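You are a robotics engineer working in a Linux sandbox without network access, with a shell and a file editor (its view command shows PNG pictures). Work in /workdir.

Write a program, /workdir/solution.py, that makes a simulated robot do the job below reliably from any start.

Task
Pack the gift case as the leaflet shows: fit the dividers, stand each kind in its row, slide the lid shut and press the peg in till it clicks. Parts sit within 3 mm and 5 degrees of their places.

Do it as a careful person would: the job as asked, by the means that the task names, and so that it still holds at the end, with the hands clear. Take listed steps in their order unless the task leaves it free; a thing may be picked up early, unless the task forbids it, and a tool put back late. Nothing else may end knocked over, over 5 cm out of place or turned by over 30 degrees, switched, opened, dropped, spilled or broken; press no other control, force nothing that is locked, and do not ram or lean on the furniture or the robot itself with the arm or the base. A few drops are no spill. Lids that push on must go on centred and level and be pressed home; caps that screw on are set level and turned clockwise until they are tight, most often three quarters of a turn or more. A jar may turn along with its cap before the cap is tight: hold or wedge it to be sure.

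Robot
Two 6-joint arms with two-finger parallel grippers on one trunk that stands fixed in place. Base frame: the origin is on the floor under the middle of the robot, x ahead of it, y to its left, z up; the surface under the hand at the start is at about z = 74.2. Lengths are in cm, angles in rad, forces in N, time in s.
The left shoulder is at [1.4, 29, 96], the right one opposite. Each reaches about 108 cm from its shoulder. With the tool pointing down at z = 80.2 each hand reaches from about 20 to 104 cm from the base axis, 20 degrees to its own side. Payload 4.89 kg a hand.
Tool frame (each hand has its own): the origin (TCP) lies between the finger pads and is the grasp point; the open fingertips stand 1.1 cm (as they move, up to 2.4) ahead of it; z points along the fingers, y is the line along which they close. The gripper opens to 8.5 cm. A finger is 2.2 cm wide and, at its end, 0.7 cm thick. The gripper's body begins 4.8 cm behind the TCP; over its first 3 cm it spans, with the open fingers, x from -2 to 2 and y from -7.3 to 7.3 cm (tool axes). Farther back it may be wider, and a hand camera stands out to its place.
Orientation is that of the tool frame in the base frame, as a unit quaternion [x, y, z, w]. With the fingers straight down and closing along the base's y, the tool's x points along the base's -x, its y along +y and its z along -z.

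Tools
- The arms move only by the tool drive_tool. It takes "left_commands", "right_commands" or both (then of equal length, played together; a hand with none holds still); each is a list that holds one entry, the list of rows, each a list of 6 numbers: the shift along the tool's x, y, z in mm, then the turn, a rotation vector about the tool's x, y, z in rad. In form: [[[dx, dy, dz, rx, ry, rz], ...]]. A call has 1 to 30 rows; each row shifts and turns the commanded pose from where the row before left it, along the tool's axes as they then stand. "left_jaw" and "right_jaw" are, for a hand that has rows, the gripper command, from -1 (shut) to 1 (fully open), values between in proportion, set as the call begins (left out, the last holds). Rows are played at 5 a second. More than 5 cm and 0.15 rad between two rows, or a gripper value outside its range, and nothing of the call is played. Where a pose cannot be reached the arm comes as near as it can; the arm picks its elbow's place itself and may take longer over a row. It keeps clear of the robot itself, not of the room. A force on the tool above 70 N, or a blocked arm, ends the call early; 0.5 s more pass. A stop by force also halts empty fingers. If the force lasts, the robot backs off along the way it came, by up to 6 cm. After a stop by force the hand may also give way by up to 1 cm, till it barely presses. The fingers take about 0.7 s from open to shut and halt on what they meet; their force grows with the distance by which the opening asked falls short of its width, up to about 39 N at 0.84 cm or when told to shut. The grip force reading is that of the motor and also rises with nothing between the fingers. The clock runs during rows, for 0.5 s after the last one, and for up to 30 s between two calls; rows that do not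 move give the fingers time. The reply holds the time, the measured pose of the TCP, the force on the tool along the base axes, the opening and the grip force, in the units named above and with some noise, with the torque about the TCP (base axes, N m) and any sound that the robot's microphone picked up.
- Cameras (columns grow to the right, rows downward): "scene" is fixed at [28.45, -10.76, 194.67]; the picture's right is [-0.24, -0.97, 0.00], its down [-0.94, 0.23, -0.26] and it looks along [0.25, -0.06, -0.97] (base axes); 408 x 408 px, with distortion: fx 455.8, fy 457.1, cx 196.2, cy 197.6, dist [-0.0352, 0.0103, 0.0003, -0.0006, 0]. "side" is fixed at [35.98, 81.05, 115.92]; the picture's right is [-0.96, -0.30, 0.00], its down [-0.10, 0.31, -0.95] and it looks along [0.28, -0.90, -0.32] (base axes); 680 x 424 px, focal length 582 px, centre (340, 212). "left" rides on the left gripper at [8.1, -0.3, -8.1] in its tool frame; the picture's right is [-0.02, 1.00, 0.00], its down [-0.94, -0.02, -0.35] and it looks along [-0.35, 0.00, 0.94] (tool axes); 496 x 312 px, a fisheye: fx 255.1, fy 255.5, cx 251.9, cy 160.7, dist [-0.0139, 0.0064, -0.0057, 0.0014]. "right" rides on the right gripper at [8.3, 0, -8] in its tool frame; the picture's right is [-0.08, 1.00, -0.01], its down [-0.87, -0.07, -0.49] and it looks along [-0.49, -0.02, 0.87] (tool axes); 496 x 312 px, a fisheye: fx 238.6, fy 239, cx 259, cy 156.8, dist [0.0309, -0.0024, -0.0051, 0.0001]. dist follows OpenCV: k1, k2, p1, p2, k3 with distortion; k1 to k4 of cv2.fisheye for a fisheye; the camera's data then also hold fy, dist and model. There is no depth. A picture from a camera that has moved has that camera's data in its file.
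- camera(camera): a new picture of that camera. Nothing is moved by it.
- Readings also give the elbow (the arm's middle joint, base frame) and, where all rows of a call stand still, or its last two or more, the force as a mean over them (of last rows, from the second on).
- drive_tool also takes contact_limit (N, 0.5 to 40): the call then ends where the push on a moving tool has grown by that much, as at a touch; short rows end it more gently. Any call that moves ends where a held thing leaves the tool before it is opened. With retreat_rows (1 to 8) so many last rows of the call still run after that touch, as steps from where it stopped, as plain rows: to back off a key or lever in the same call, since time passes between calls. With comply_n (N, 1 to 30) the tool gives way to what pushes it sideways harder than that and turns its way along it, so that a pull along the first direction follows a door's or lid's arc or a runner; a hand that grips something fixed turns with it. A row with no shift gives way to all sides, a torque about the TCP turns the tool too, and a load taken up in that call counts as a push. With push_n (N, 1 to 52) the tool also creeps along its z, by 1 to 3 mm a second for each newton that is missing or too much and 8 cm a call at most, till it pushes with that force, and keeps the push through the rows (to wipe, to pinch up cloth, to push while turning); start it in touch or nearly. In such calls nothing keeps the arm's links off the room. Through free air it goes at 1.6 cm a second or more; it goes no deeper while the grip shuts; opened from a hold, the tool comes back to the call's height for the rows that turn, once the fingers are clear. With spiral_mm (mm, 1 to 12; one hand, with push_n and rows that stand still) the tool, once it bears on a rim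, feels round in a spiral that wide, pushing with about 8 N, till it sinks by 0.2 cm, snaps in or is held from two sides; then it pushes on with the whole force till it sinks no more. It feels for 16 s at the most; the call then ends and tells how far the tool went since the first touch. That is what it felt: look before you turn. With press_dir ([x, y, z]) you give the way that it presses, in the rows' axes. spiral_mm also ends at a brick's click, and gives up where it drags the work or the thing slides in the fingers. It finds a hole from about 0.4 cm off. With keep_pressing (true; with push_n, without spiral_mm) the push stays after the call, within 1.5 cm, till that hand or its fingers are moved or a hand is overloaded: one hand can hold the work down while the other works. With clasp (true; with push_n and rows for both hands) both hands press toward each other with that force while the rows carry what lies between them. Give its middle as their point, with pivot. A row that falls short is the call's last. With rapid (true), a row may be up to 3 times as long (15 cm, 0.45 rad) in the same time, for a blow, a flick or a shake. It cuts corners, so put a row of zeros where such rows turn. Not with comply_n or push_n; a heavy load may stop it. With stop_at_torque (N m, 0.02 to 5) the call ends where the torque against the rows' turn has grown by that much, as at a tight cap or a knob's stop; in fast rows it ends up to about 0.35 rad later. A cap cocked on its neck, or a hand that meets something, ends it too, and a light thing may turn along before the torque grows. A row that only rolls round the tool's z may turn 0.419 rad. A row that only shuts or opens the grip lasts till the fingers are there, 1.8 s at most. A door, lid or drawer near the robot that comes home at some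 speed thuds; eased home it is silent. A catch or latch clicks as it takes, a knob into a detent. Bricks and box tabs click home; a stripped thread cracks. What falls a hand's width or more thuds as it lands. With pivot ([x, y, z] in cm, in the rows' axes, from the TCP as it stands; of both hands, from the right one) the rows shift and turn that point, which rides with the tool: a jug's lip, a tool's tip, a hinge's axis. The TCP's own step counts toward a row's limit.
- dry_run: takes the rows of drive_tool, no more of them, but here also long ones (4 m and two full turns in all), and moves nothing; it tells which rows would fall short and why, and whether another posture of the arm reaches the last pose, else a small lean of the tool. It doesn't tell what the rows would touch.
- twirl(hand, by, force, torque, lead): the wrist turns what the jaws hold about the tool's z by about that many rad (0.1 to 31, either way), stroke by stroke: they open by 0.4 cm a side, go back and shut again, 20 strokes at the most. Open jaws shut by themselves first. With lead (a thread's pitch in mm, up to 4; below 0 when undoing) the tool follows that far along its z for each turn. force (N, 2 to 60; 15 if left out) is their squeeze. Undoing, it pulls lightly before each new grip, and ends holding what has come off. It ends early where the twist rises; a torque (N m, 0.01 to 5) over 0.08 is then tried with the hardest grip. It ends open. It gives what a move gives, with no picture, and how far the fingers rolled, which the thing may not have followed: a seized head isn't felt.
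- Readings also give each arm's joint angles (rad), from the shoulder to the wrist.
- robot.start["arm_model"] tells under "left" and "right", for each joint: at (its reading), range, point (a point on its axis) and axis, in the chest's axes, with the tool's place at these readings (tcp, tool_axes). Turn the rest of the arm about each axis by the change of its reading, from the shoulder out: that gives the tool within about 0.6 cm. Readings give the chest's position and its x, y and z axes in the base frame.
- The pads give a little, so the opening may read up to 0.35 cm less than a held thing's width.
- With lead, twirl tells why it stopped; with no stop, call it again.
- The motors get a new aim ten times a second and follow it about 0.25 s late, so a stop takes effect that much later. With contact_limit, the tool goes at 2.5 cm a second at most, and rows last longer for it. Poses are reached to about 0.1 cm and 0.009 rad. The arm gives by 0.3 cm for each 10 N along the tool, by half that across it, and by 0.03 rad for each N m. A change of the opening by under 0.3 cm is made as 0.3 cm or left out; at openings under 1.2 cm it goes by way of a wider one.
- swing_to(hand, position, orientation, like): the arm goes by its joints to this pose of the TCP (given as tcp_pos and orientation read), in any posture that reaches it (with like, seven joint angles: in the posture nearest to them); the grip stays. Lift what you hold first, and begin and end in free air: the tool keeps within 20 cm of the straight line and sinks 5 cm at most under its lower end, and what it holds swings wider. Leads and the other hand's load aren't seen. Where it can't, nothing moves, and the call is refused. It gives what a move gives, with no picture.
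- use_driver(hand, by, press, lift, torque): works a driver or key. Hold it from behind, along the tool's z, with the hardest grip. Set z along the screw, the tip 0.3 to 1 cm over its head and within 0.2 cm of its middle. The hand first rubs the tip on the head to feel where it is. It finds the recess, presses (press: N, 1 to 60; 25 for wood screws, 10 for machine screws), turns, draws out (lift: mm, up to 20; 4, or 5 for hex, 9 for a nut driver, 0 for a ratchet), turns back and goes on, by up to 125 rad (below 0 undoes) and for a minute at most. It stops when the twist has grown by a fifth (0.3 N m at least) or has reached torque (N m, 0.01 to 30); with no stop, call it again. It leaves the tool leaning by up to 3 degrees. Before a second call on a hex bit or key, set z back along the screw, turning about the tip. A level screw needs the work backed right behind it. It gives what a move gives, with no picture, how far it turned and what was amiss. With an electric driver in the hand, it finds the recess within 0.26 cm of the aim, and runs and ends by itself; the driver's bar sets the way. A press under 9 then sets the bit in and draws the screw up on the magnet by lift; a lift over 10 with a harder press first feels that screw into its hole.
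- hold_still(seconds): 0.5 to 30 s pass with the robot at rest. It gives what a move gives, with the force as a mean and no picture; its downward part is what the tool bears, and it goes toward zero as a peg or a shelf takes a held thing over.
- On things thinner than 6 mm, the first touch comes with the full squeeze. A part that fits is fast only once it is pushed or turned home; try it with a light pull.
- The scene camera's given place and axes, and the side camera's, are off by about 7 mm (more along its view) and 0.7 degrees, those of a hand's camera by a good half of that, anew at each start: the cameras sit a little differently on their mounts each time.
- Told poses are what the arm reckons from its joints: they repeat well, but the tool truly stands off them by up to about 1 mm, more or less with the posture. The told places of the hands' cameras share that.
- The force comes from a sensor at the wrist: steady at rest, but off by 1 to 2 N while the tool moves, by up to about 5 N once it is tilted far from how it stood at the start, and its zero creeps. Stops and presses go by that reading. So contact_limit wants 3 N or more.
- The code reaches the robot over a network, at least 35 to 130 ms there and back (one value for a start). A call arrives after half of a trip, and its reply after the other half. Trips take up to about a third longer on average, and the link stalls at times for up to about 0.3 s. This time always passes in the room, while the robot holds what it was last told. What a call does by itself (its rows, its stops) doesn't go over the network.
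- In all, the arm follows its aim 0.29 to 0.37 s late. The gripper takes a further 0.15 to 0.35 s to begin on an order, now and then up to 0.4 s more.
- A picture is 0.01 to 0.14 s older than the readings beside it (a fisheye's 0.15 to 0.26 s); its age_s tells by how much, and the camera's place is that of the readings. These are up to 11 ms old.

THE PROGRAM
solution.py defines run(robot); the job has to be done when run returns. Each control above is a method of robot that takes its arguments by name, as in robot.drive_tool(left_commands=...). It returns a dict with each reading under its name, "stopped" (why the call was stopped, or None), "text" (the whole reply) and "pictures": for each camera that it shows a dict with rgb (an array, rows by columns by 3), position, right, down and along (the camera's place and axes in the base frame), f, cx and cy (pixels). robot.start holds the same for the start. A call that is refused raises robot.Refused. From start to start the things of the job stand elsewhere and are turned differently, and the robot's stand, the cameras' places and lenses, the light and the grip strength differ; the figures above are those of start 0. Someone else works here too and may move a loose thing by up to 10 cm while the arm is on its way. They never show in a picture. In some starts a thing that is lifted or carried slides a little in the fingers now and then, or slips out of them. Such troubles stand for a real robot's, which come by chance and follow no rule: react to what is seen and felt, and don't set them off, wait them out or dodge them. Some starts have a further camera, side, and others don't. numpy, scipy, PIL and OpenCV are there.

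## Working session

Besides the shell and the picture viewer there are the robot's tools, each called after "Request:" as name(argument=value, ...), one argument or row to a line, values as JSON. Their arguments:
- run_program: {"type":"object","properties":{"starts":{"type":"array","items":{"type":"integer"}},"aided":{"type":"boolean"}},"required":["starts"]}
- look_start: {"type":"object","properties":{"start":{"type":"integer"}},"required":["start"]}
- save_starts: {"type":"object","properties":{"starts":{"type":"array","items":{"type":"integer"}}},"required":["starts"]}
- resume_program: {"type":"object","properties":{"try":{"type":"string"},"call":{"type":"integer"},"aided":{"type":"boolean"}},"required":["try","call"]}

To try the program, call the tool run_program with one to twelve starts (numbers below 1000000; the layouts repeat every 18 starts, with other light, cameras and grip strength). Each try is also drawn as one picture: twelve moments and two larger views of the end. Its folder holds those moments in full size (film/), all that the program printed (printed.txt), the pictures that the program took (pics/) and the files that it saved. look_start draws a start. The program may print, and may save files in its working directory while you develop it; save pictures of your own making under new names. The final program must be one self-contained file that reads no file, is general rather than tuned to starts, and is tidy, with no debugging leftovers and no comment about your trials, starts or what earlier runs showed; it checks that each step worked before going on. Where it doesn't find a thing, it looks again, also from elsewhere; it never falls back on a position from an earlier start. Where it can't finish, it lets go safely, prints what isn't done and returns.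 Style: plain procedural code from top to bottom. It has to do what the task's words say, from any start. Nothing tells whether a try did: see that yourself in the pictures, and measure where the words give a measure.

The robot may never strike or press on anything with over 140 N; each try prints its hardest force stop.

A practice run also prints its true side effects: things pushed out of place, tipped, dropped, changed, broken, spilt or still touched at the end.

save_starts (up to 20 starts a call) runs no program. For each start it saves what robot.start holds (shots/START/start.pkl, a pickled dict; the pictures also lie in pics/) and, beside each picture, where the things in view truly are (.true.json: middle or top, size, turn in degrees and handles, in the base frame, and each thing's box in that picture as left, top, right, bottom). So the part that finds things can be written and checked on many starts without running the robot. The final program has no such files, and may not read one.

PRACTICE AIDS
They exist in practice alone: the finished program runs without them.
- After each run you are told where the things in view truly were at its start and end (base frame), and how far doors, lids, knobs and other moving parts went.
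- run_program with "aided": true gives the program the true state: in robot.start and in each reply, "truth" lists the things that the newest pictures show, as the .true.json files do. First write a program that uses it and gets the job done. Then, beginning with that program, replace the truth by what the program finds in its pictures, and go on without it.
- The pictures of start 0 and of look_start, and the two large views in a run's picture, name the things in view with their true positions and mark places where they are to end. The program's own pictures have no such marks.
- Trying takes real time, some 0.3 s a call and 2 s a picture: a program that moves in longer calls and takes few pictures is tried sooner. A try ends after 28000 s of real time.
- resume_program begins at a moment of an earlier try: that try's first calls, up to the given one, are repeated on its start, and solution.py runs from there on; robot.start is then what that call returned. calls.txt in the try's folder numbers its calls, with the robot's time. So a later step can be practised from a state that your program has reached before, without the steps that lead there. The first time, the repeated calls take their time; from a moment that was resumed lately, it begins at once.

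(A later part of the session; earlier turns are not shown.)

Request:
run_program(
  starts=[360,361,362,363,364,370],
  aided=true,
)

```text
start 360: the program ran to its end; ended at 1779 s after 927 calls; force stops 0; side effects: none; picture: runs/031_start360/film.png
truly, at the start (base frame, cm): pine gift case middle [68.7, -19.1, 80.1], turned -174.0 degrees; long divider middle [72.9, 13.5, 77.5], turned 59.0 degrees; short divider middle [79.1, 9.7, 77.5], turned 59.0 degrees; long divider middle [76.0, 11.6, 77.5], turned 59.0 degrees; short divider middle [82.2, 7.9, 77.5], turned 59.0 degrees; small oil bottle middle [56.7, -40.6, 78.7], turned -120.0 degrees; small oil bottle middle [54.6, 10.4, 78.7], turned -176.0 degrees; small oil bottle middle [49.4, -60.1, 78.7], turned -92.0 degrees; small honey jar middle [47.7, -25.6, 78.4], turned 116.0 degrees; small honey jar middle [62.3, -0.9, 78.4], turned -64.0 degrees; small honey jar middle [49.3, 2.5, 78.4], turned -4.0 degrees; round paprika tin middle [62.3, 11.7, 78.4], turned -122.0 degrees; round paprika tin middle [48.4, -8.0, 78.4], turned 81.0 degrees; round paprika tin middle [56.5, 24.1, 78.4], turned -169.0 degrees; sliding lid middle [73.7, -56.2, 75.7], turned 161.0 degrees; red locking peg middle [64.1, -38.4, 75.2], turned -109.0 degrees
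truly, at the end (base frame, cm): pine gift case middle [68.7, -19.1, 80.1], turned -174.0 degrees; long divider middle [68.7, -15.7, 77.7], turned 6.0 degrees; short divider middle [72.9, -18.7, 77.7], turned 96.0 degrees; long divider middle [69.4, -22.6, 77.7], turned 6.0 degrees; short divider middle [65.3, -19.5, 77.7], turned -84.0 degrees; small oil bottle middle [77.1, -25.1, 79.5], turned -164.0 degrees; small oil bottle middle [69.7, -25.9, 79.5], turned 139.0 degrees; small oil bottle middle [62.2, -26.8, 79.5], turned -132.0 degrees; small honey jar middle [76.7, -18.4, 79.3], turned -87.0 degrees; small honey jar middle [69.1, -19.1, 79.3], turned -64.0 degrees; small honey jar middle [61.6, -19.9, 79.3], turned -3.0 degrees; round paprika tin middle [68.4, -12.1, 79.3], turned -151.0 degrees; round paprika tin middle [75.8, -11.5, 79.3], turned 91.0 degrees; round paprika tin middle [60.9, -12.9, 79.3], turned 91.0 degrees; sliding lid middle [68.1, -19.1, 85.9], turned -174.0 degrees; red locking peg middle [57.0, -20.3, 84.9], turned 20.0 degrees

start 361: the program ran to its end; ended at 1811 s after 927 calls; force stops 0; side effects: none; picture: runs/031_start361/film.png
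truly, at the start (base frame, cm): pine gift case middle [67.5, 7.0, 80.1], turned -90.0 degrees; long divider middle [67.2, 31.4, 77.6], turned 92.0 degrees; short divider middle [74.1, 31.5, 77.6], turned 92.0 degrees; long divider middle [70.7, 31.4, 77.6], turned 92.0 degrees; short divider middle [77.6, 31.6, 77.6], turned 92.0 degrees; small oil bottle middle [45.6, 39.2, 78.7], turned -119.0 degrees; small oil bottle middle [54.0, 36.9, 78.7], turned 7.0 degrees; small oil bottle middle [50.3, -31.8, 78.7], turned 24.0 degrees; small honey jar middle [49.0, -15.6, 78.4], turned 60.0 degrees; small honey jar middle [58.5, -15.0, 78.4], turned -58.0 degrees; small honey jar middle [83.3, 37.7, 78.4], turned 37.0 degrees; round paprika tin middle [84.2, 27.0, 78.4], turned -162.0 degrees; round paprika tin middle [50.7, 4.9, 78.4], turned 23.0 degrees; round paprika tin middle [50.4, 18.4, 78.4], turned 10.0 degrees; sliding lid middle [85.0, -29.9, 75.8], turned 110.0 degrees; red locking peg middle [50.9, -23.2, 75.3], turned -137.0 degrees
truly, at the end (base frame, cm): pine gift case middle [67.5, 7.0, 80.1], turned -90.0 degrees; long divider middle [64.3, 7.4, 77.8], turned 90.0 degrees; short divider middle [67.5, 11.1, 77.8], turned 0.0 degrees; long divider middle [70.9, 7.4, 77.8], turned 90.0 degrees; short divider middle [67.7, 3.8, 77.8], turned -180.0 degrees; small oil bottle middle [74.1, 14.5, 79.5], turned -89.0 degrees; small oil bottle middle [74.1, 0.2, 79.5], turned -24.0 degrees; small oil bottle middle [74.2, 7.4, 79.5], turned 24.0 degrees; small honey jar middle [67.5, 14.6, 79.3], turned -20.0 degrees; small honey jar middle [67.6, 0.1, 79.3], turned -57.0 degrees; small honey jar middle [67.5, 7.4, 79.3], turned 38.0 degrees; round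 paprika tin middle [60.8, 7.3, 79.3], turned -163.0 degrees; round paprika tin middle [60.9, 0.1, 79.3], turned 67.0 degrees; round paprika tin middle [60.7, 14.6, 79.3], turned 5.0 degrees; sliding lid middle [67.4, 6.4, 85.6], turned -90.0 degrees; red locking peg middle [67.6, -4.3, 84.6], turned -35.0 degrees

start 362: the program ran to its end; ended at 1560 s after 782 calls; force stops 0; side effects: none; picture: runs/031_start362/film.png
truly, at the start (base frame, cm): pine gift case middle [74.2, -7.0, 78.8], turned -90.0 degrees; long divider middle [76.2, 23.9, 76.3], turned 63.0 degrees; short divider middle [82.4, 20.8, 76.3], turned 63.0 degrees; long divider middle [79.3, 22.4, 76.3], turned 63.0 degrees; short divider middle [85.4, 19.2, 76.3], turned 63.0 degrees; small oil bottle middle [68.7, 23.7, 77.5], turned 39.0 degrees; small oil bottle middle [58.2, 27.2, 77.5], turned 169.0 degrees; small oil bottle middle [51.5, -20.1, 77.5], turned -19.0 degrees; small honey jar middle [54.9, -49.7, 77.2], turned -15.0 degrees; small honey jar middle [81.4, 38.9, 77.2], turned -136.0 degrees; small honey jar middle [51.5, -10.2, 77.2], turned 46.0 degrees; round paprika tin middle [64.4, 10.5, 77.2], turned -127.0 degrees; round paprika tin middle [57.9, 4.1, 77.2], turned -92.0 degrees; round paprika tin middle [47.0, -34.0, 77.2], turned -112.0 degrees; sliding lid middle [79.6, -39.8, 74.6], turned 51.0 degrees; red locking peg middle [61.5, -30.7, 74.1], turned 152.0 degrees
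truly, at the end (base frame, cm): pine gift case middle [74.2, -7.0, 78.8], turned -90.0 degrees; long divider middle [77.5, -6.7, 76.5], turned 90.0 degrees; short divider middle [74.2, -3.2, 76.5], turned 0.0 degrees; long divider middle [70.9, -6.7, 76.5], turned 90.0 degrees; short divider middle [74.1, -10.3, 76.5], turned 0.0 degrees; small oil bottle middle [80.7, -13.7, 78.3], turned -16.0 degrees; small oil bottle middle [80.7, -6.6, 78.3], turned 147.0 degrees; small oil bottle middle [80.7, 0.5, 78.3], turned 11.0 degrees; small honey jar middle [74.2, -13.9, 78.0], turned 50.0 degrees; small honey jar middle [74.2, -6.7, 78.0], turned -136.0 degrees; small honey jar middle [74.2, 0.6, 78.0], turned -19.0 degrees; round paprika tin middle [67.5, -6.7, 78.0], turned -77.0 degrees; round paprika tin middle [67.5, -13.9, 78.0], turned -22.0 degrees; round paprika tin middle [67.6, 0.5, 78.0], turned -153.0 degrees; sliding lid middle [74.1, -7.6, 84.3], turned -90.0 degrees; red locking peg middle [55.0, -20.1, 74.1], turned -95.0 degrees
Stopped: no hand can take the peg to its place. Not done: peg, locking.

start 363: the program ran to its end; ended at 1982 s after 1034 calls; force stops 0; side effects: yd case oil2 was dropped, not set down; yd case oil1 was dropped, not set down; yd case lid was dropped, not set down; picture: runs/031_start363/film.png
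truly, at the start (base frame, cm): pine gift case middle [75.8, -2.4, 79.4], turned -83.0 degrees; long divider middle [75.2, 30.5, 76.8], turned 81.0 degrees; short divider middle [82.3, 29.3, 76.8], turned 81.0 degrees; long divider middle [78.8, 29.9, 76.8], turned 81.0 degrees; short divider middle [85.8, 28.8, 76.8], turned 81.0 degrees; small oil bottle middle [57.5, -13.7, 78.0], turned -158.0 degrees; small oil bottle middle [69.3, 32.7, 78.0], turned -5.0 degrees; small oil bottle middle [54.9, -0.5, 78.0], turned 0.0 degrees; small honey jar middle [53.4, 24.4, 77.7], turned -161.0 degrees; small honey jar middle [56.6, -24.3, 77.7], turned -80.0 degrees; small honey jar middle [55.0, 15.6, 77.7], turned 5.0 degrees; round paprika tin middle [52.2, 8.7, 77.7], turned 145.0 degrees; round paprika tin middle [58.4, -35.7, 77.7], turned -34.0 degrees; round paprika tin middle [55.7, 35.1, 77.7], turned -136.0 degrees; sliding lid middle [97.4, -29.3, 75.0], turned -180.0 degrees; red locking peg middle [75.4, -36.1, 74.5], turned -17.0 degrees
truly, at the end (base frame, cm): pine gift case middle [75.8, -2.4, 79.4], turned -83.0 degrees; long divider middle [79.1, -1.7, 77.0], turned 97.0 degrees; short divider middle [75.3, 1.6, 77.0], turned 7.0 degrees; long divider middle [72.4, -2.5, 77.0], turned 97.0 degrees; short divider middle [76.2, -5.9, 77.0], turned 7.0 degrees; small oil bottle middle [83.4, -8.7, 78.8], turned -129.0 degrees; small oil bottle middle [81.7, 6.0, 78.8], turned -76.0 degrees; small oil bottle middle [82.6, -1.5, 78.8], turned 0.0 degrees; small honey jar middle [74.9, 5.4, 78.6], turned 120.0 degrees; small honey jar middle [76.7, -9.6, 78.6], turned -13.0 degrees; small honey jar middle [75.7, -2.1, 78.6], turned -2.0 degrees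; round paprika tin middle [68.8, -3.0, 78.6], turned 152.0 degrees; round paprika tin middle [69.9, -10.4, 78.6], turned 17.0 degrees; round paprika tin middle [68.1, 4.6, 78.6], turned -159.0 degrees; sliding lid middle [75.8, -3.0, 85.1], turned -83.0 degrees; red locking peg middle [77.1, -14.0, 84.1], turned -92.0 degrees

start 364: the program ran to its end; ended at 2295 s after 1197 calls; force stops 0; side effects: yd case oil2 was dropped, not set down; yd case honey2 was dropped, not set down; yd case lid was dropped, not set down; picture: runs/031_start364/film.png
truly, at the start (base frame, cm): pine gift case middle [73.3, 9.8, 79.5], turned -86.0 degrees; long divider middle [74.5, 38.7, 77.2], turned 133.0 degrees; short divider middle [79.2, 43.1, 77.2], turned 133.0 degrees; long divider middle [76.9, 40.9, 77.2], turned 133.0 degrees; short divider middle [81.6, 45.3, 77.2], turned 133.0 degrees; small oil bottle middle [55.3, 2.7, 78.2], turned 83.0 degrees; small oil bottle middle [50.7, 24.3, 78.2], turned -67.0 degrees; small oil bottle middle [66.8, -13.8, 78.2], turned 171.0 degrees; small honey jar middle [49.5, 40.6, 78.0], turned 161.0 degrees; small honey jar middle [58.4, -20.6, 78.0], turned -5.0 degrees; small honey jar middle [87.5, 12.3, 78.0], turned 115.0 degrees; round paprika tin middle [53.9, 33.6, 78.0], turned 12.0 degrees; round paprika tin middle [89.5, 2.3, 78.0], turned 79.0 degrees; round paprika tin middle [55.2, -4.3, 78.0], turned 119.0 degrees; sliding lid middle [89.2, -22.9, 75.6], turned -73.0 degrees; red locking peg middle [70.6, -35.2, 75.1], turned -166.0 degrees
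truly, at the end (base frame, cm): pine gift case middle [73.2, 9.8, 79.5], turned -86.0 degrees; long divider middle [70.2, 9.9, 77.4], turned 94.0 degrees; short divider middle [73.0, 13.4, 77.4], turned -177.0 degrees; long divider middle [76.3, 10.2, 77.4], turned 94.0 degrees; short divider middle [73.4, 6.7, 77.4], turned -177.0 degrees; small oil bottle middle [79.4, 10.5, 79.0], turned 111.0 degrees; small oil bottle middle [78.9, 17.2, 79.0], turned -163.0 degrees; small oil bottle middle [79.8, 3.7, 79.0], turned 135.0 degrees; small honey jar middle [72.8, 16.8, 78.8], turned 84.0 degrees; small honey jar middle [73.5, 3.3, 78.8], turned 135.0 degrees; round paprika tin middle [66.7, 16.4, 78.8], turned -24.0 degrees; round paprika tin middle [67.1, 9.6, 78.8], turned 93.0 degrees; round paprika tin middle [67.5, 2.9, 78.8], turned -61.0 degrees; sliding lid middle [73.2, 9.2, 84.7], turned -86.0 degrees; red locking peg middle [73.9, -0.8, 83.8], turned -96.0 degrees

start 370: the program ran to its end; ended at 2215 s after 1173 calls; force stops 0; side effects: yd case paprika2 on the floor; picture: runs/031_start370/film.png
truly, at the start (base frame, cm): pine gift case middle [67.3, -41.1, 78.7], turned -126.0 degrees; long divider middle [80.4, -14.1, 76.4], turned 39.0 degrees; short divider middle [84.5, -19.1, 76.4], turned 39.0 degrees; long divider middle [82.4, -16.6, 76.4], turned 39.0 degrees; short divider middle [86.5, -21.7, 76.4], turned 39.0 degrees; small oil bottle middle [29.6, -64.0, 77.5], turned 29.0 degrees; small oil bottle middle [92.7, -40.9, 77.5], turned 38.0 degrees; small oil bottle middle [46.3, -40.3, 77.5], turned -128.0 degrees; small honey jar middle [47.8, -53.9, 77.2], turned -154.0 degrees; small honey jar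 middle [101.0, -33.5, 77.2], turned 135.0 degrees; small honey jar middle [72.2, -7.4, 77.2], turned 56.0 degrees; round paprika tin middle [52.0, -31.4, 77.2], turned 105.0 degrees; round paprika tin middle [104.6, -18.6, 77.2], turned 27.0 degrees; round paprika tin middle [83.4, 7.8, 77.2], turned -135.0 degrees; sliding lid middle [62.9, -74.6, 74.8], turned 145.0 degrees; red locking peg middle [44.2, -46.7, 74.3], turned -4.0 degrees
truly, at the end (base frame, cm): pine gift case middle [67.3, -41.2, 78.7], turned -126.0 degrees; long divider middle [65.0, -39.1, 76.6], turned 54.0 degrees; short divider middle [69.5, -38.2, 76.6], turned -36.0 degrees; long divider middle [70.0, -42.7, 76.6], turned 54.0 degrees; short divider middle [65.5, -43.6, 76.6], turned -36.0 degrees; small oil bottle middle [68.3, -50.2, 78.2], turned -36.0 degrees; small oil bottle middle [72.4, -44.7, 78.2], turned 68.0 degrees; small oil bottle middle [76.5, -39.2, 78.2], turned -89.0 degrees; small honey jar middle [71.6, -35.4, 78.0], turned -65.0 degrees; small honey jar middle [67.6, -41.0, 78.0], turned 134.0 degrees; small honey jar middle [63.5, -46.3, 78.0], turned 55.0 degrees; round paprika tin middle [66.4, -31.7, 78.0], turned 29.0 degrees; round paprika tin middle [49.1, -8.6, 1.7], turned -83.0 degrees; round paprika tin middle [58.4, -42.7, 78.0], turned -147.0 degrees; sliding lid middle [62.9, -74.6, 74.8], turned 145.0 degrees; red locking peg middle [44.2, -46.7, 74.3], turned -4.0 degrees
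Stopped: cap. Not done: tin, lid, peg, locking.
```

```bash
cd /workdir && for s in 360 361 362 363 364 370; do echo == $s; grep -E "TROUBLE|STOP|HUNT|EXAMINE|FORCED" runs/031_start$s/log.txt | cut -c1-150 | head -34 | sed 's/  */ /g'; done | cut -c1-140 | awk 'BEGIN{n=0} /EXAMINE/{ if ($0 ~ /score 0\./) {printf "."; next} else {sub(/.*pics/,"  EX"); sub(/at \[.*\] err/,"err"); print; next}} {print}'
```

```text
== 360
 560.6 FORCED DROP jar [ 65.68 -21.05 98.66]
 560.6 !! TROUBLE the right hand was held up on its way (pic 51)
 566.1 HUNT jar [ 65.66 -21.03 96.23]
.  EX 59 63 score 1.66 err [-0.04 -0.01 -0.03] tilt 90.0/90
  EX 64 67 score 1.69 err [0.01 0.03 0.06] tilt 90.8/90
1016.4 FORCED DROP tin [59.54 3.16 98.34]
1016.4 !! TROUBLE the left hand was held up on its way (pic 90)
1022.9 HUNT tin [58.83 3.48 96.62]
  EX 93 97 score 1.78 err [0.08 0.03 0.06] tilt 89.5/89
  EX 98 102 score 1.88 err [0.06 0.03 0.04] tilt 88.9/89
1423.5 !! TROUBLE the lid does not slide (pic 125)
1532.9 FORCED DROP peg [ 63.36 -34.87 92.36]
1532.9 !! TROUBLE the right hand was held up on its way (pic 135)
1539.8 HUNT peg [ 61.95 -34.28 99.08]
  EX 138 142 score 1.56 err [ 0.03 -0.04 0. ] tilt 90.0/92
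  EX 143 149 score 1.61 err [ 0.05 -0.04 0.02] tilt 92.2/92
== 361
 411.7 STOP stopped in row 3 (left hand): the held thing left the tool; the commanded pose is now the [-0.2 0.7 -0.3] [53.61 36.62 98.71]
 413.0 !! TROUBLE the left hand was held up on its way (pic 43)
 421.3 HUNT bottle [54.08 36.89 96.23]
  EX 46 50 score 1.50 err [-0.05 -0.08 -0.04] tilt 90.6/90
  EX 51 55 score 1.49 err [-0.01 -0.09 -0.08] tilt 90.0/90
 904.5 !! TROUBLE the tin is not where it was (pic 84)
 963.3 FORCED DROP tin [55.36 5.37 98.2 ]
 963.3 !! TROUBLE the right hand was held up on its way (pic 88)
 969.1 HUNT tin [54.54 5.14 96.45]
  EX 91 95 score 1.70 err [-0. -0.05 -0.05] tilt 38.4/40
  EX 96 100 score 1.69 err [ 0. -0.06 -0.04] tilt 38.7/40
1222.9 FORCED DROP tin [60.79 7.26 97.29]
1222.9 !! TROUBLE the left hand was held up on its way (pic 109)
1228.7 HUNT tin [60.86 7.29 97.21]
  EX 112 116 score 1.97 err [ 0.06 -0.03 -0.07] tilt 0.0/0
  EX 117 121 score 1.90 err [ 0.05 -0.03 -0.07] tilt 0.0/0
1411.9 FORCED DROP lid [ 85. -29.89 81.23]
1413.0 !! TROUBLE the lid has slipped out of the fingers (pic 128)
1424.4 HUNT lid [ 84.99 -29.85 79.26]
  EX 131 133 score 2.50 err [-0.02 -0.06 0.03] yaw -0.2 tilt 0.0/0
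  EX 134 136 score 2.50 err [-0.03 -0.06 0.03] yaw -0.2 tilt 0.0/0
1578.3 FORCED DROP peg [ 54.92 -21.52 91.78]
1578.3 !! TROUBLE the right hand was held up on its way (pic 144)
1585.9 HUNT peg [ 54.23 -20.94 99.77]
  EX 147 151 score 1.90 err [-0.03 0. 0.03] tilt 180.0/180
  EX 152 156 score 1.89 err [-0. -0.01 0.03] tilt 180.0/180
== 362
 222.0 STOP stopped in row 3 (left hand): the held thing left the tool; the commanded pose is now the [-0.3 -0.1 0.1] [76.72 24.77 82.23]
 224.6 !! TROUBLE the long divider has slipped out of the fingers (pic 25)
 496.6 !! TROUBLE the bottle is not where it was (pic 49)
 996.4 FORCED DROP lid [ 79.56 -39.76 79.99]
 997.6 !! TROUBLE the lid has slipped out of the fingers (pic 85)
1007.0 HUNT lid [ 79.55 -39.77 77.93]
  EX 88 91 score 2.46 err [-0.07 0.01 0.02] yaw -0.0 tilt 0.0/0
  EX 92 95 score 2.45 err [-0.09 0.01 0.02] yaw -0.1 tilt 0.0/0
1236.1 !! TROUBLE no hand can take the peg to its place (pic 105)
1263.8 !! TROUBLE no hand can take the peg to its place (pic 108)
1290.6 !! TROUBLE no hand can take the peg to its place (pic 111)
1317.0 !! TROUBLE no hand can take the peg to its place (pic 114)
1343.3 !! TROUBLE no hand can take the peg to its place (pic 117)
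1369.6 !! TROUBLE no hand can take the peg to its place (pic 120)
1395.4 !! TROUBLE no hand can take the peg to its place (pic 123)
1421.3 !! TROUBLE no hand can take the peg to its place (pic 126)
1447.1 !! TROUBLE no hand can take the peg to its place (pic 129)
1473.0 !! TROUBLE no hand can take the peg to its place (pic 132)
1498.8 !! TROUBLE no hand can take the peg to its place (pic 135)
1525.0 !! TROUBLE no hand can take the peg to its place (pic 138)
1550.9 !! TROUBLE no hand can take the peg to its place (pic 141)
== 363
 388.5 FORCED DROP bottle [78.11 13.66 98.39]
 388.5 !! TROUBLE the left hand was held up on its way (pic 39)
 394.6 HUNT bottle [78.13 13.66 95.31]
  EX 42 46 score 1.58 err [ 0.01 0.02 -0.07] tilt 90.0/90
  EX 47 51 score 1.44 err [ 0.02 -0.03 0.04] tilt 90.7/90
 630.4 FORCED DROP bottle [83.01 -8.46 98.35]
 630.4 !! TROUBLE the right hand was held up on its way (pic 62)
 636.3 HUNT bottle [83.44 -8.69 95.27]
  EX 65 69 score 1.64 err [ 0.06 -0. -0.01] tilt 0.0/0
  EX 70 74 score 1.02 err [ 0.15 0.42 -0.57] tilt 159.8/0
  EX 75 79 score 1.64 err [ 0.05 -0.03 -0.01] tilt 0.0/0
  EX 80 84 score 1.53 err [ 0.07 -0.01 -0.01] tilt 0.0/0
 891.2 FORCED DROP bottle [54.74 -0.57 86.56]
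 892.4 !! TROUBLE the bottle has slipped out of the fingers (pic 91)
 900.2 HUNT bottle [54.89 -0.56 81.27]
  EX 94 98 score 1.78 err [ 0.02 -0.02 -0.04] tilt 0.0/0
  EX 99 103 score 1.65 err [ 0.01 0. -0.04] tilt 0.0/0
1186.0 FORCED DROP jar [75.73 -2.17 97.98]
1186.0 !! TROUBLE the right hand was held up on its way (pic 118)
1191.5 HUNT jar [75.71 -2.16 95.46]
....  EX 138 142 score 1.41 err [ 0.02 -0.05 -0.07] tilt 0.2/0
  EX 143 147 score 1.54 err [ 0.01 -0.06 -0.06] tilt 0.3/0
1696.6 FORCED DROP lid [ 89.52 -28.72 92.44]
1696.6 !! TROUBLE the right hand was held up on its way (pic 166)
1704.2 HUNT lid [ 89.82 -28.49 98.34]
  EX 169 172 score 2.52 err [ 0.05 -0.06 0. ] yaw 0.3 tilt 0.0/0
  EX 173 175 score 2.52 err [ 0.04 -0.07 0. ] yaw 0.2 tilt 0.0/0
== 364
 400.1 FORCED DROP bottle [66.41 19.99 97.13]
 400.1 !! TROUBLE the left hand was held up on its way (pic 41)
 407.7 HUNT bottle [66.86 20.24 96.23]
  EX 44 48 score 1.52 err [-0.06 -0.04 -0.12] tilt 90.0/90
  EX 49 53 score 1.41 err [-0.04 -0.07 -0.06] tilt 88.8/90
 837.0 FORCED DROP jar [65.08 -9.96 96.75]
 837.0 !! TROUBLE the right hand was held up on its way (pic 81)
 843.5 HUNT jar [65.07 -9.96 96.3 ]
  EX 84 88 score 1.60 err [-0.01 -0.03 -0.12] tilt 90.0/90
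  EX 89 93 score 1.54 err [-0.04 -0.02 -0.12] tilt 90.0/90
1087.3 STOP stopped in row 3 (right hand): the held thing left the tool; the commanded pose is now the [1.3 0.5 0.1] [ 69.72 -17.63 91.3 ]
1088.8 !! TROUBLE the right hand was held up on its way (pic 103)
1095.6 HUNT jar [ 64.98 -17.6 100.1 ]
  EX 106 110 score 1.57 err [-0.01 0.02 -0.12] tilt 0.0/0
  EX 111 115 score 1.54 err [-0.03 0.02 -0.12] tilt 0.0/0
1293.0 HUNT jar [73.17 10.06 79.4 ]
..  EX 137 141 score 1.53 err [-0.03 0.07 -0.12] tilt 0.0/0
  EX 142 146 score 1.48 err [-0.04 0.07 -0.12] tilt 0.0/0
1623.9 STOP stopped in row 3 (right hand): the held thing left the tool; the commanded pose is now the [ 1.4 -0.7 -0.7] [55.84 -4.39 96.77]
1625.2 !! TROUBLE the right hand was held up on its way (pic 157)
1631.7 HUNT tin [55.12 -4.34 96.25]
  EX 160 164 score 1.83 err [-0.07 -0.01 -0.08] tilt 90.0/89
  EX 165 169 score 1.83 err [-0.05 -0.01 -0.06] tilt 89.2/89
1935.5 FORCED DROP lid [ 74.72 -12.92 91.65]
1935.5 !! TROUBLE the right hand was held up on its way (pic 182)
1944.5 HUNT lid [ 74.65 -12.92 98.96]
  EX 185 189 score 2.31 err [-0.04 0.01 -0.14] yaw 0.2 tilt 0.0/0
  EX 190 192 score 2.37 err [-0.05 -0.03 -0.14] yaw 0.2 tilt 0.0/0
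2107.7 FORCED DROP peg [ 70.63 -25.6 91.09]
2107.7 !! TROUBLE the right hand was held up on its way (pic 200)
2117.3 HUNT peg [ 71.1 -26.8 98.68]
  EX 203 205 score 1.75 err [-0.07 0. 0.01] tilt 93.8/92
== 370
 422.5 FORCED DROP bottle [ 56.77 -53.99 96.47]
 422.5 !! TROUBLE the right hand was held up on its way (pic 42)
 430.4 HUNT bottle [ 56.97 -54.24 95.46]
  EX 45 49 score 1.27 err [ 0.05 -0. 0.02] tilt 90.0/90
  EX 50 54 score 1.14 err [0.01 0. 0.02] tilt 90.0/90
  EX 55 59 score 1.36 err [ 0.05 -0.01 0.02] tilt 90.0/90
  EX 60 64 score 1.15 err [ 0.04 -0.02 0.08] tilt 90.1/90
...  EX 79 83 score 1.34 err [ 0.05 -0.01 0.02] tilt 90.0/90
  EX 84 88 score 1.17 err [ 0.04 -0.02 0.02] tilt 90.0/90
1099.1 FORCED DROP tin [ 52.61 -31.22 85.36]
1100.3 !! TROUBLE the tin has slipped out of the fingers (pic 112)
1108.2 HUNT tin [ 51.99 -31.33 80.57]
  EX 115 119 score 1.91 err [0.09 0.05 0.02] tilt 0.0/0
  EX 120 124 score 1.85 err [0.09 0.04 0.02] tilt 0.0/0
1285.9 FORCED DROP tin [83.17 7.02 85.07]
1287.1 !! TROUBLE the tin has slipped out of the fingers (pic 131)
1296.5 HUNT tin [83.4 7.85 80.56]
  EX 134 138 score 1.97 err [0.03 0.01 0.02] tilt 0.0/0
  EX 139 143 score 1.92 err [0.05 0.02 0.02] tilt 0.0/0
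1474.1 FORCED DROP tin [ 69.32 -34.74 95.47]
1474.1 !! TROUBLE the right hand was held up on its way (pic 150)
1480.5 HUNT tin [ 68.96 -34.27 96.23]
.........
```

```bash
cd /workdir && awk '$1>1130 && $1<1295' runs/031_start362/log.txt | cut -c1-330; cat dev/src/40_plan.py
```

```text
1142.8    touch [ 2.1  1.4 -0.8] [74.09 -9.97 86.77]
1154.5   load pic 101 err [-0.07 -0.01  0.07] yaw 0.2 tilt 0.8/1
1175.6    touch [ 1.8 -1.3 -1. ] [74.01 -7.68 86.78]
1186.8   case right pic 102 0.98 err [-0.08 -0.    0.  ] yaw 0.1 tilt 0.0/0
1186.8   locate lid right pic 102 True 1.53 err [-0.07  0.02  0.1 ] yaw 0.1 tilt 0.0/0
1186.8 PLACED lid 0.11
1186.8 FETCH peg [ 61.22 -32.59]
1192.5   locate peg right pic 103 True 3.26 err [-0.06 -0.1   0.  ] tilt 92.0/92
1200.5   locate peg right pic 104 True 3.28 err [-0.04 -0.1   0.  ] tilt 92.0/92
1206.0  gripped peg right cost 4.91 w 0.80 0.76 slack 2.40 hold [-1.75  0.    0.55] [ 1. -0. -0.]
1207.3 SET DOWN [ 56.81 -20.  ]
1219.6    touch [-0.8 -0.3  0.5] [ 56.18 -20.01  75.88]
1222.5   lower -0.00 [-0.8 -0.3  0.5]
1222.5   peg let go [-0.01  0.07 -0.  ]
1226.1 FETCH peg [ 56.81 -20.  ]
1236.1   locate peg right pic 105 True 3.18 err [0.08 0.04 0.  ] tilt 92.0/92
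1236.1 !! TROUBLE no hand can take the peg to its place (pic 105)
1245.1   case right pic 106 0.98 err [-0.05 -0.01  0.  ] yaw 0.1 tilt 0.0/0
1245.1   locate lid right pic 106 True 1.81 err [-0.03  0.01  0.1 ] yaw 0.1 tilt 0.0/0
1252.3 survey pic 107 case(74,-7|1.0) rack(81,22|2.2) leaf(101,13|2.7) bloc(58,-39|3.1) peg(57,-20|3.0) clut(102,-66|12.5) missing []
1252.3 FETCH peg [ 56.87 -20.18]
1263.8   locate peg right pic 108 True 3.11 err [0.11 0.01 0.  ] tilt 92.0/92
1263.8 !! TROUBLE no hand can take the peg to its place (pic 108)
1271.2   case right pic 109 0.98 err [-0.07 -0.03  0.  ] yaw 0.1 tilt 0.0/0
1271.2   locate lid right pic 109 True 1.82 err [-0.05 -0.01  0.1 ] yaw 0.1 tilt 0.0/0
1278.7 survey pic 110 case(74,-7|1.0) rack(81,22|2.2) leaf(100,11|2.6) bloc(58,-39|3.1) peg(57,-20|3.0) clut(101,-66|12.7) missing []
1278.7 FETCH peg [ 56.9  -20.18]
1290.6   locate peg right pic 111 True 3.14 err [0.13 0.   0.  ] tilt 92.0/92
1290.6 !! TROUBLE no hand can take the peg to its place (pic 111)

# ---------------------------------------------------------------- planning

ORDER = ("long divider", "short divider", "bottle", "jar", "tin", "lid", "peg")
APPROACH = 3.3
LID_TRAVEL = 23.6


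def crowding(points, margins, things, least=0.1):
    """A cost for each set of points that grows as they near the things, the table or the wall, and is infinite on touch."""
    points = points.astype(np.float32)
    gaps = [(points[..., 2] - margins).min(1) - now.table + 0.1, now.wall[2] - (points[..., :2] @ now.wall[:2] + margins).max(1)]
    for thing in things:
        corners = points_of(thing.pose, thing.shape.points)
        low, high = corners.min(0) - 2.5, corners.max(0) + 2.5
        which, index = np.nonzero(points[..., 2] < high[2] + margins)
        near, spare = points[which, index], margins[index]
        close = ((near[:, :2] > low[:2] - spare[:, None]) & (near[:, :2] < high[:2] + spare[:, None])).all(1)
        if close.any():
            for solid, gap in zip(thing.shape.solids, distances(thing, near[close])):
                gaps.append(np.full(len(points), 9.0))
                np.minimum.at(gaps[-1], which[close], gap - spare[close] - solid.margin)
    return np.where(np.min(gaps, 0) > least, (2.5 * ramp(np.array(gaps), 1.2, 0) ** 3).sum(0), np.inf)


def hand_crowding(hand, poses, width, things, load=(), **limit):
    """The crowding of gripper, wrist and forearm, and of any points that ride with the tool."""
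    form, arm = gripper_shape(round(float(width), 1)), posture(hand, poses)
    carried = np.vstack([form.points, np.reshape(load, (-1, 3))])
    joints = np.stack([arm.wrist, arm.knuckle, arm.forearm_end, (2 * arm.forearm_end + arm.elbow) / 3], 1)
    return crowding(np.concatenate([points_of(poses, carried / now.scale), joints], 1),
                    np.r_[form.margins, np.zeros(len(load)), np.full(4, 7.0)], things, **limit)


def pinches(face, width, depth, pitches, offsets=(0,), awkward=0.0):
    """Grips that reach a depth past a face (z out of it, y across the jaws): tool pose, width and awkwardness."""
    grips = []
    for pitch, offset in grid(sorted({*pitches, *np.negative(pitches)}), offsets):
        pad = face @ shift(z=1.1 * (np.cos(pitch) + 0.7 * np.sin(abs(pitch))) - depth * now.scale) @ turn(y=pitch)
        grips.append((pad @ FINGERS_DOWN @ shift(offset, 0, 1.1 - tip_ahead(width * now.scale)), width * now.scale,
                      awkward + abs(pitch) + pitch ** 2 + 1.5 * offset ** 2))
    return grips


def corner_grip(height, width, pitch, yaw):
    """Only a corner of the pads can reach a peg that lies on the table, if the hand is to stand it up."""
    beyond, width = 0.9 * now.scale - 0.2, width * now.scale
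    corner = shift(-beyond, 0, height * now.scale - beyond / np.tan(2 * pitch)) @ turn(y=pitch)
    return corner @ shift(1.1 * np.sign(np.cos(pitch))) @ turn(z=yaw) @ FINGERS_DOWN @ shift(z=-tip_ahead(width)), width, 0.0


def usual_grips(kind):
    grips = []
    if kind in ROWS:
        radius, top = TURNED[kind][-1][2:]
        for depth, awkward in {"bottle": [(1.5, 0)], "jar": [(1.25, 0)], "tin": [(1.9, 0), (1.5, 0.2), (1.2, 0.6)]}[kind]:
            grips += pinches(spot(z=top), 2 * radius, depth, (0, 0.14), (-0.65, -0.35, 0, 0.35, 0.65), awkward)
            grips += pinches(spot(z=top), 2 * radius, depth, (0.3, 0.55, 0.8), awkward=awkward)
    elif kind in DIVIDER_END:
        grips += pinches(spot(-1.0, 0, DIVIDER_TOP), 0.3, 2.4, (0, 0.2, 0.4))
    elif kind == "lid":
        for yaw in (0, np.pi):
            grips += pinches(spot(z=HANDLE_TOP) @ turn(z=yaw), 2.0, 1.8, (0, 0.25, 0.5, 0.75))
            if 2 * HANDLE_X * now.scale < FULL_OPENING - 0.4:
                grips += pinches(spot(z=HANDLE_TOP) @ turn(z=yaw + np.pi / 2), 2 * HANDLE_X, 1.7, (0.3, 0.55, 0.8), awkward=2.0)
    elif kind == "case":
        for yaw in (0, np.pi):
            grips += pinches(spot((CLOSED_END - INNER_X) / 2, 0, RIM) @ turn(z=yaw + np.pi / 2), 1.17, 3.2, (0, 0.3, 0.6))
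            for y in (-1, 1):
                grips += pinches(spot(0, y * (INNER_Y + OUTER_Y) / 2, RIM) @ turn(z=yaw), 1.17, 3.2, (0, 0.3, 0.6))
    elif kind == "rack":
        for x, y, yaw in grid([-COMB_X, COMB_X], [-3.45, 0, 3.45], [-np.pi / 2, np.pi / 2]):
            grips += pinches(spot(x, y, COMB_TOP) @ turn(z=yaw), 1.6, 0.95, (0, 0.25, 0.5))
    else:
        grips += [corner_grip(2.85, 1.8, pitch, yaw) for pitch, yaw in [(0.55, np.pi), (0.7, np.pi), (0.87, 0), (1.02, 0)]]
        # These grips only serve to move the peg to a better place.
        for yaw in (0, np.pi):
            side = turn(y=np.pi / 2) @ turn(z=yaw)
            grips += pinches(spot(0.9, 0, 2.7) @ side, 1.8, 1.6, (0, 0.4))
            grips += pinches(spot(0.9, 0, 0.55) @ side, 0.8, 1.6, (0,), awkward=2.0)
            grips += pinches(spot(0.9, 0, 1.817) @ side @ turn(z=np.pi / 2), 3.633, 1.6, (0,), awkward=1.0)
    return grips


def rescue_grips(kind):
    """Further grips for things that have fallen."""
    grips = []
    for yaw in (0, np.pi):
        if kind in ROWS:
            radius, _, _, shoulder = TURNED[kind][0]
            grips += pinches(turn(y=np.pi) @ turn(z=yaw), 2 * radius, 2.0, (0, 0.4, 0.8), awkward=1.0)
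            for z in (1.6, 3.6, shoulder - 1.0):
                grips += pinches(spot(radius, 0, z) @ turn(y=np.pi / 2) @ turn(z=yaw), 2 * radius, 3.5, (0, 0.4, 0.7), awkward=0.5)
        elif kind in DIVIDER_END:
            side = np.cos(yaw)
            grips += pinches(spot(side * DIVIDER_END[kind], 0, DIVIDER_TOP / 2) @ turn(y=side * np.pi / 2), 0.3, 3.0, (0, 0.4, 0.8), awkward=2.0)
            for x in (-7.5, -5.3, 1.0, 5.3, 7.5):
                grips += pinches(spot(x, 0, DIVIDER_TOP * (side > 0)) @ turn(y=yaw), 0.3, 2.4, (0, 0.45), awkward=0.25 * abs(x))
                face = spot(x, -0.15 * side, DIVIDER_TOP / 2) @ turn(x=side * np.pi / 2)
                grips += pinches(face, DIVIDER_TOP, 1.2, (0, 0.5), awkward=2.0 + 0.2 * abs(abs(x) - 5.3))
                # With these, the fingertips just reach the lower edge of a divider that lies flat or aslant.
                for slant in np.linspace(-0.48, 0.48, 9):
                    sine, cosine = abs(np.sin(slant)), np.cos(slant)
                    grips += pinches(face @ spot(z=-0.15) @ turn(x=slant), DIVIDER_TOP * cosine + 0.3 * sine,
                                     (DIVIDER_TOP / 2 - 0.7) * sine + 0.1, (0,), awkward=3.0 + 0.2 * abs(abs(x) - 5.3) + 3 * sine)
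        elif kind == "peg":
            grips.append(corner_grip(0.35, 0.8, 0.75 * np.pi, yaw))
    return grips


def holds_for(thing):
    """Ways to hold a thing: the tool's poses on it (grips by spins), and each grip's width and awkwardness."""
    grips, widths, awkward = map(np.array, zip(*usual_grips(thing.kind), *(rescue_grips(thing.kind) if thing.astray else [])))
    return spins_of(thing.kind) @ grips[:, None], widths, awkward


def spins_of(kind):
    """The turns about a thing's own axis that leave it as it was."""
    count = 72 if kind in TURNED else 2 if kind in DIVIDER_END else 1
    return np.array([turn(z=angle) for angle in np.arange(count) * 2 * np.pi / count])


def efforts(hand, thing, pose, holds, widths, slack=0.4, ignored=()):
    """What it costs to take a thing from a pose, or put it there, with each hold, the jaws open by slack."""
    way, things = way_out(thing, pose), [other for other in others(thing) if other not in ignored]
    tools = way[:, None, None] @ holds
    arm = posture(hand, tools)
    spare, roll = arm.spare.min(0), abs(arm.roll).max(0)
    turning = abs(arm.yaw[0] - posture(hand, now.aim[hand]).yaw)
    cost = 1.5 / (1 + abs(spare)) + 0.05 * roll ** 2 + 0.12 * turning + 2 * ramp(roll, 2.6, 3.0)
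    cant = abs(tools[0, ..., 2, 1])
    cost += 2 * cant
    cost[(spare < 0.4) | (cant > (0.85 if thing.astray else 0.05)) | (tools[0, ..., 2, 2] > -0.45)] = np.inf
    for stage in tools[way[:, 2, 3] < way[0, 2, 3] + 1]:
        for width in np.unique(widths):
            chosen = np.isfinite(cost) & (widths == width)[:, None]
            wide = min(width + slack, FULL_OPENING)
            if chosen.any():
                cost[chosen] += hand_crowding(hand, stage[chosen] @ shift(z=tip_ahead(width) - tip_ahead(wide)), wide, things)
    return cost


def in_case(pose):
    x, y, z = apply(inverse(now.case.pose), pose[:3, 3]) / now.scale
    return CLOSED_END < x < OPEN_END and abs(y) < OUTER_Y and z < GROOVE + PLATE


def way_out(thing, pose):
    """The poses that a thing passes as it leaves this one, or, read backward, as it gets there."""
    if thing.kind in ("case", "rack"):
        motion = np.r_[(thing.pose - pose)[:2, 3], wrap(heading(thing.pose) - heading(pose))]
        count = 2 + int(length(motion * [0.5, 0.5, 8]))
        return nudged(pose, shift(*pose[:3, 3]), ON_TABLE, np.linspace(0 * motion, motion, count))
    if not in_case(pose) or thing.kind == "peg":
        return np.array([pose, shift(z=APPROACH) @ pose])
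    if thing.kind == "lid":
        return np.array([pose, pose @ spot(LID_TRAVEL / 2), pose @ spot(LID_TRAVEL), pose @ spot(LID_TRAVEL, 0, 3)])
    return np.array([pose, shift(z=now.table + RIM * now.scale + 2 - heights_of(thing, pose).min()) @ pose])


def hands_at(thing, pose):
    """The hands that can take a thing from this pose, or put it there."""
    holds, widths, _ = holds_for(thing)
    return [hand for hand in HANDS if np.isfinite(efforts(hand, thing, pose, holds, widths)).any()]


def best_plan(thing, goal, start=None, hands=HANDS):
    """The easiest way for one hand to take a thing to a goal in one grip, or None. Without a goal, just to pick it up."""
    start = thing.pose if start is None else start
    holds, widths, awkward = holds_for(thing)
    slacks, plans = (0.4, 0.7, 1.4, 2.4), []
    for hand in hands:
        places = np.zeros(holds.shape[:2]) if goal is None else efforts(hand, thing, goal, holds, widths, ignored=riders(thing))
        if np.isfinite(places).any():
            picks = np.array([efforts(hand, thing, start, holds, widths, slack) + 0.8 / slack for slack in slacks])
            # Nothing may be in the way of the fingers as they close.
            picks[np.isinf(picks.cumsum(0))] = np.inf
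            costs = awkward + picks.min((0, 2)) + places.min(1)
            grip = np.argmin(costs)
            slack, spin = np.unravel_index(np.argmin(picks[:, grip]), picks[:, grip].shape)
            plans.append(SimpleNamespace(cost=costs[grip], hand=hand, width=widths[grip], hold=holds[grip, spin],
                                         wide=min(widths[grip] + slacks[slack], FULL_OPENING),
                                         spin=holds[grip, np.argmin(places[grip])] @ inverse(holds[grip, spin])))
    return min((plan for plan in plans if np.isfinite(plan.cost)), key=lambda plan: plan.cost, default=None)


def riders(thing):
    """The things that go along when this one is moved."""
    if thing.kind == "rack":
        return [other for other in now.things if other.kind in DIVIDER_END and not (other.packed or other.astray)]
    return [other for other in now.things if other.packed and thing is now.case]


def note_moved(thing, pose):
    for other in riders(thing):
        other.pose = pose @ inverse(thing.pose) @ other.pose
    thing.pose = pose


def resting_pose(kind, lying=False):
    """How a kind of thing rests on a surface through the origin."""
    if kind == "peg" or lying and kind in ROWS:
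        return spot(z=max(TURNED[kind])[0]) @ turn(y=np.pi / 2 + PEG_TAPER * (kind == "peg")) @ spot(*-SHAPES[kind].middle)
    return spot(z=0.15) @ turn(x=np.pi / 2) if lying and kind in DIVIDER_END else np.eye(4)


def floor_room(thing, poses, things):
    """How much room a thing has to the given things and to the table's edge in each of many poses."""
    cells = grid(np.arange(0, 140, 0.5), np.arange(-100, 100, 0.5), [now.table + 0.5]).reshape(280, 400, 3)
    room = np.float32(np.minimum(room_at(cells, things), inside_table(cells)))
    low, high = thing.shape.points.min(0), thing.shape.points.max(0)
    broad = thing.kind in ("case", "rack", "lid")
    footprint = grid(*np.linspace(low[:2], high[:2], 12).T, [0]) if broad else thing.shape.points[::3]
    return sample(room, 2 * points_of(poses, footprint)[..., 1::-1] + [200, 0]).min(-1)


def free_places(thing, keep_clear=(), lying=False):
    """Poses on the bare table with room for a thing, the handiest for both arms first."""
    yaws = [0] if thing.kind in ROWS and not lying else np.arange(0, 6.2, np.pi / 6)
    poses = nudged(shift(z=now.table) @ resting_pose(thing.kind, lying), np.eye(4), ON_TABLE,
                   grid(np.arange(35, 100, 2.5), np.arange(-70, 70, 2.5), yaws))
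    room = floor_room(thing, poses, others(thing) + list(keep_clear))
    reach = np.max([length(poses[:, :2, 3] - now.shoulder[hand][:2]) for hand in HANDS], 0)
    cost = np.maximum(reach, 80) + 0.15 * length(poses[:, :3, 3] - thing.pose[:3, 3]) - 3 * np.minimum(room, 5)
    cost -= 0.5 * np.minimum(inside_table(poses[:, :3, 3]), 14)
    return poses[room > 1.5][np.argsort(cost[room > 1.5])][:125 * len(yaws)]


def drag_places(thing):
    """Poses to which the case or the rack can be dragged, those that take the least work first."""
    steps = np.arange(-20, 21, 2.5)
    motions = grid(steps, steps, np.linspace(-1.8, 1.8, 19) if thing is now.case else [0])
    ways = np.array([nudged(thing.pose, shift(*thing.pose[:3, 3]), ON_TABLE, part * motions) for part in np.linspace(0, 1, 7)])
    fixed = [other for other in others(thing) if other.kind not in TURNED and other not in riders(thing)]
    room = floor_room(thing, ways, fixed)
    free = (room[1:] > np.minimum(room[0], 1.2)).all(0)
    work = length(motions * [1, 1, 12])
    for other in now.things:
        if other.kind in TURNED and not other.packed:
            work[free] += 8 * (floor_room(thing, ways[1:, free], [other]).min(0) < 1)
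    return ways[-1, free][np.argsort(work[free])]


def seats(kind):
    """The places of a kind of thing in the case."""
    if kind == "long divider":
        return [spot(0, y, FLOOR) for y in (-CELL_Y / 2, CELL_Y / 2)]
    if kind == "short divider":
        return [spot(x, 0, FLOOR) @ turn(z=np.pi / 2) for x in (-CELL_X / 2, CELL_X / 2)]
    if kind in ROWS:
        return [spot(x, ROWS[kind], FLOOR) for x in (-CELL_X, CELL_X, 0)]
    return [spot(HOLE_X - LID_HOLE_X, 0, GROOVE) if kind == "lid" else spot(HOLE_X, 0, PEG_SET)]


def miss_of(thing, seat):
    """How far, on average, the points of a thing are from where they would be on a seat; heights count less."""
    points = thing.shape.points * ([0, 0, 1] if thing.kind in TURNED else 1)
    misses = points_of(thing.pose, points) - points_of(now.case.pose @ seat @ spins_of(thing.kind), points)
    return length(misses * [1, 1, 0.3]).mean(1).min()


def sits_off(thing, grace=0.0):
    return min(miss_of(thing, seat) for seat in seats(thing.kind)) > thing.leeway + grace


def nearest_hand(point):
    return min(HANDS, key=lambda hand: length(point - now.shoulder[hand]))


def hands_near(point):
    return [hand for hand in HANDS if hand == nearest_hand(point) or length(point - now.shoulder[hand]) < 90]


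def workable(pose, strict=False):
    """Whether all that is still to be packed can get to its seat with the case at this pose; if strict, the lid in one grip."""
    case, things, tall = now.case, now.things, all_of("leaflet", "clutter")
    # Dividers and lid are hard to pass from one hand to the other.
    sources = {"lid": loose("lid"), **dict.fromkeys(DIVIDER_END, all_of("rack"))}
    parts = [new_thing(kind, pose @ seat) for kind in ORDER for seat in seats(kind)]
    now.case, lid = new_thing("case", pose), parts[-2]
    now.things = [now.case, *tall]
    possible = (room_at(points_of(way_out(lid, lid.pose), lid.shape.points), tall).min() > 1
                and all(best_plan(source, lid.pose) for source in sources["lid"] * strict))
    for index in sorted(range(sum(thing.packed and not thing.astray for thing in things), len(parts)), key=lambda k: (parts[k].kind in ROWS, -k)):
        part, now.things = parts[index], [now.case, *tall, *parts[:index]]
        possible = possible and any(all(hand in hands_near(middle_of(source)) for source in sources.get(part.kind, []))
                                    for hand in hands_at(part, part.pose))
    now.case, now.things = case, things
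    return possible


# ---------------------------------------------------------------- getting about

def travel(hand, goal, width=None):
    """Up, across over everything and down to the goal; the last part feels its way."""
    held = now.held if now.held and now.held.hand == hand else None
    load = points_of(held.pose, held.thing.shape.points) if held else np.zeros((0, 3))
    things = others(held.thing if held else None)
    wide = max(opening(hand), width or 0)
    carried = np.vstack([gripper_shape(round(min(opening(hand), wide if width is None else width), 1)).points, load])
    tops = [heights_of(thing, thing.pose).max() for thing in things if thing.astray]
    safe = max([now.table + RIM * now.scale, *tops]) + (3.5 if held else 2.2)

    def raised(pose, more=0.0, nearer=0.0, off_wall=0.0):
        inward = nearer * unit((now.shoulder[hand] - pose[:3, 3])[:2]) - off_wall * now.wall[:2]
        return within_reach(hand, shift(*inward, max(0, safe + more - apply(pose, carried)[:, 2].min())) @ pose)

    start, routes = now.aim[hand], []
    for detour in [(0, 0, 0), (2, 0, 0), (2, 6, 0), (4, 14, 0), (9, 22, 0), (2, 0, 12), (4, 6, 25)]:
        route = [raised(start), raised(start, *detour), raised(goal, *detour), raised(goal)]
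        poses = np.array([pose for a, b in zip(route, route[1:]) for pose in between(hand, a, b, 4.5)])
        cost = np.minimum(hand_crowding(hand, poses, min(wide, FULL_OPENING), things, load), 20)
        routes.append((cost.sum() + 100 * (~reaches(hand, poses, 0.15)).sum() + 0.1 * sum(detour), route))
    route = min(routes, key=lambda route: route[0])[1]
    stopped = move(hand, route[0]) or move(hand, *route[1:], width=width) or move(hand, goal, step=1.0, contact_limit=7)
    if stopped or length((tool(hand) - goal)[:3, 3]) > 2:
        raise Trouble("the %s hand was held up on its way" % hand)


def park(*hands):
    for hand in hands:
        place = shift(*PARKING[hand], now.table + 40) @ FINGERS_DOWN
        if length((now.aim[hand] - place)[:3, 3]) > 3:
            travel(hand, place)


def look_at(hand, point, distance, yaw=None, lean=0.0, aside=0.0, back=2.0, slant=0.0):
    """A picture of a point from an empty hand that stands a distance off it, or None if it can't stand there.

    The yaw counts from the direction in which the arm reaches out; left out, it stays about as it is.
    The hand leans toward the shoulder, and slants toward the side that its camera is on.
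    """
    out = point - now.shoulder[hand]
    bearing = np.arctan2(out[1], out[0])
    if yaw is None:
        yaw = np.clip(wrap(heading(now.aim[hand] @ FINGERS_DOWN) - bearing), -2.2, 2.2)
    pose = shift(*point) @ turn(z=bearing) @ turn(y=-lean) @ turn(z=yaw) @ turn(y=-slant) @ FINGERS_DOWN
    pose = within_reach(hand, pose @ shift(back, aside, -distance), point)
    if not reaches(hand, pose) or np.isinf(hand_crowding(hand, pose[None], FULL_OPENING, now.things, least=1.0)):
        return None
    park(OTHER[hand])
    travel(hand, pose, FULL_OPENING)
    return take(hand)


def free_hands(point):
    """The hands that hold nothing, the one that is nearer to a point first."""
    return sorted((hand for hand in HANDS if not (now.held and now.held.hand == hand)),
                  key=lambda hand: length(now.aim[hand][:3, 3] - point))
```

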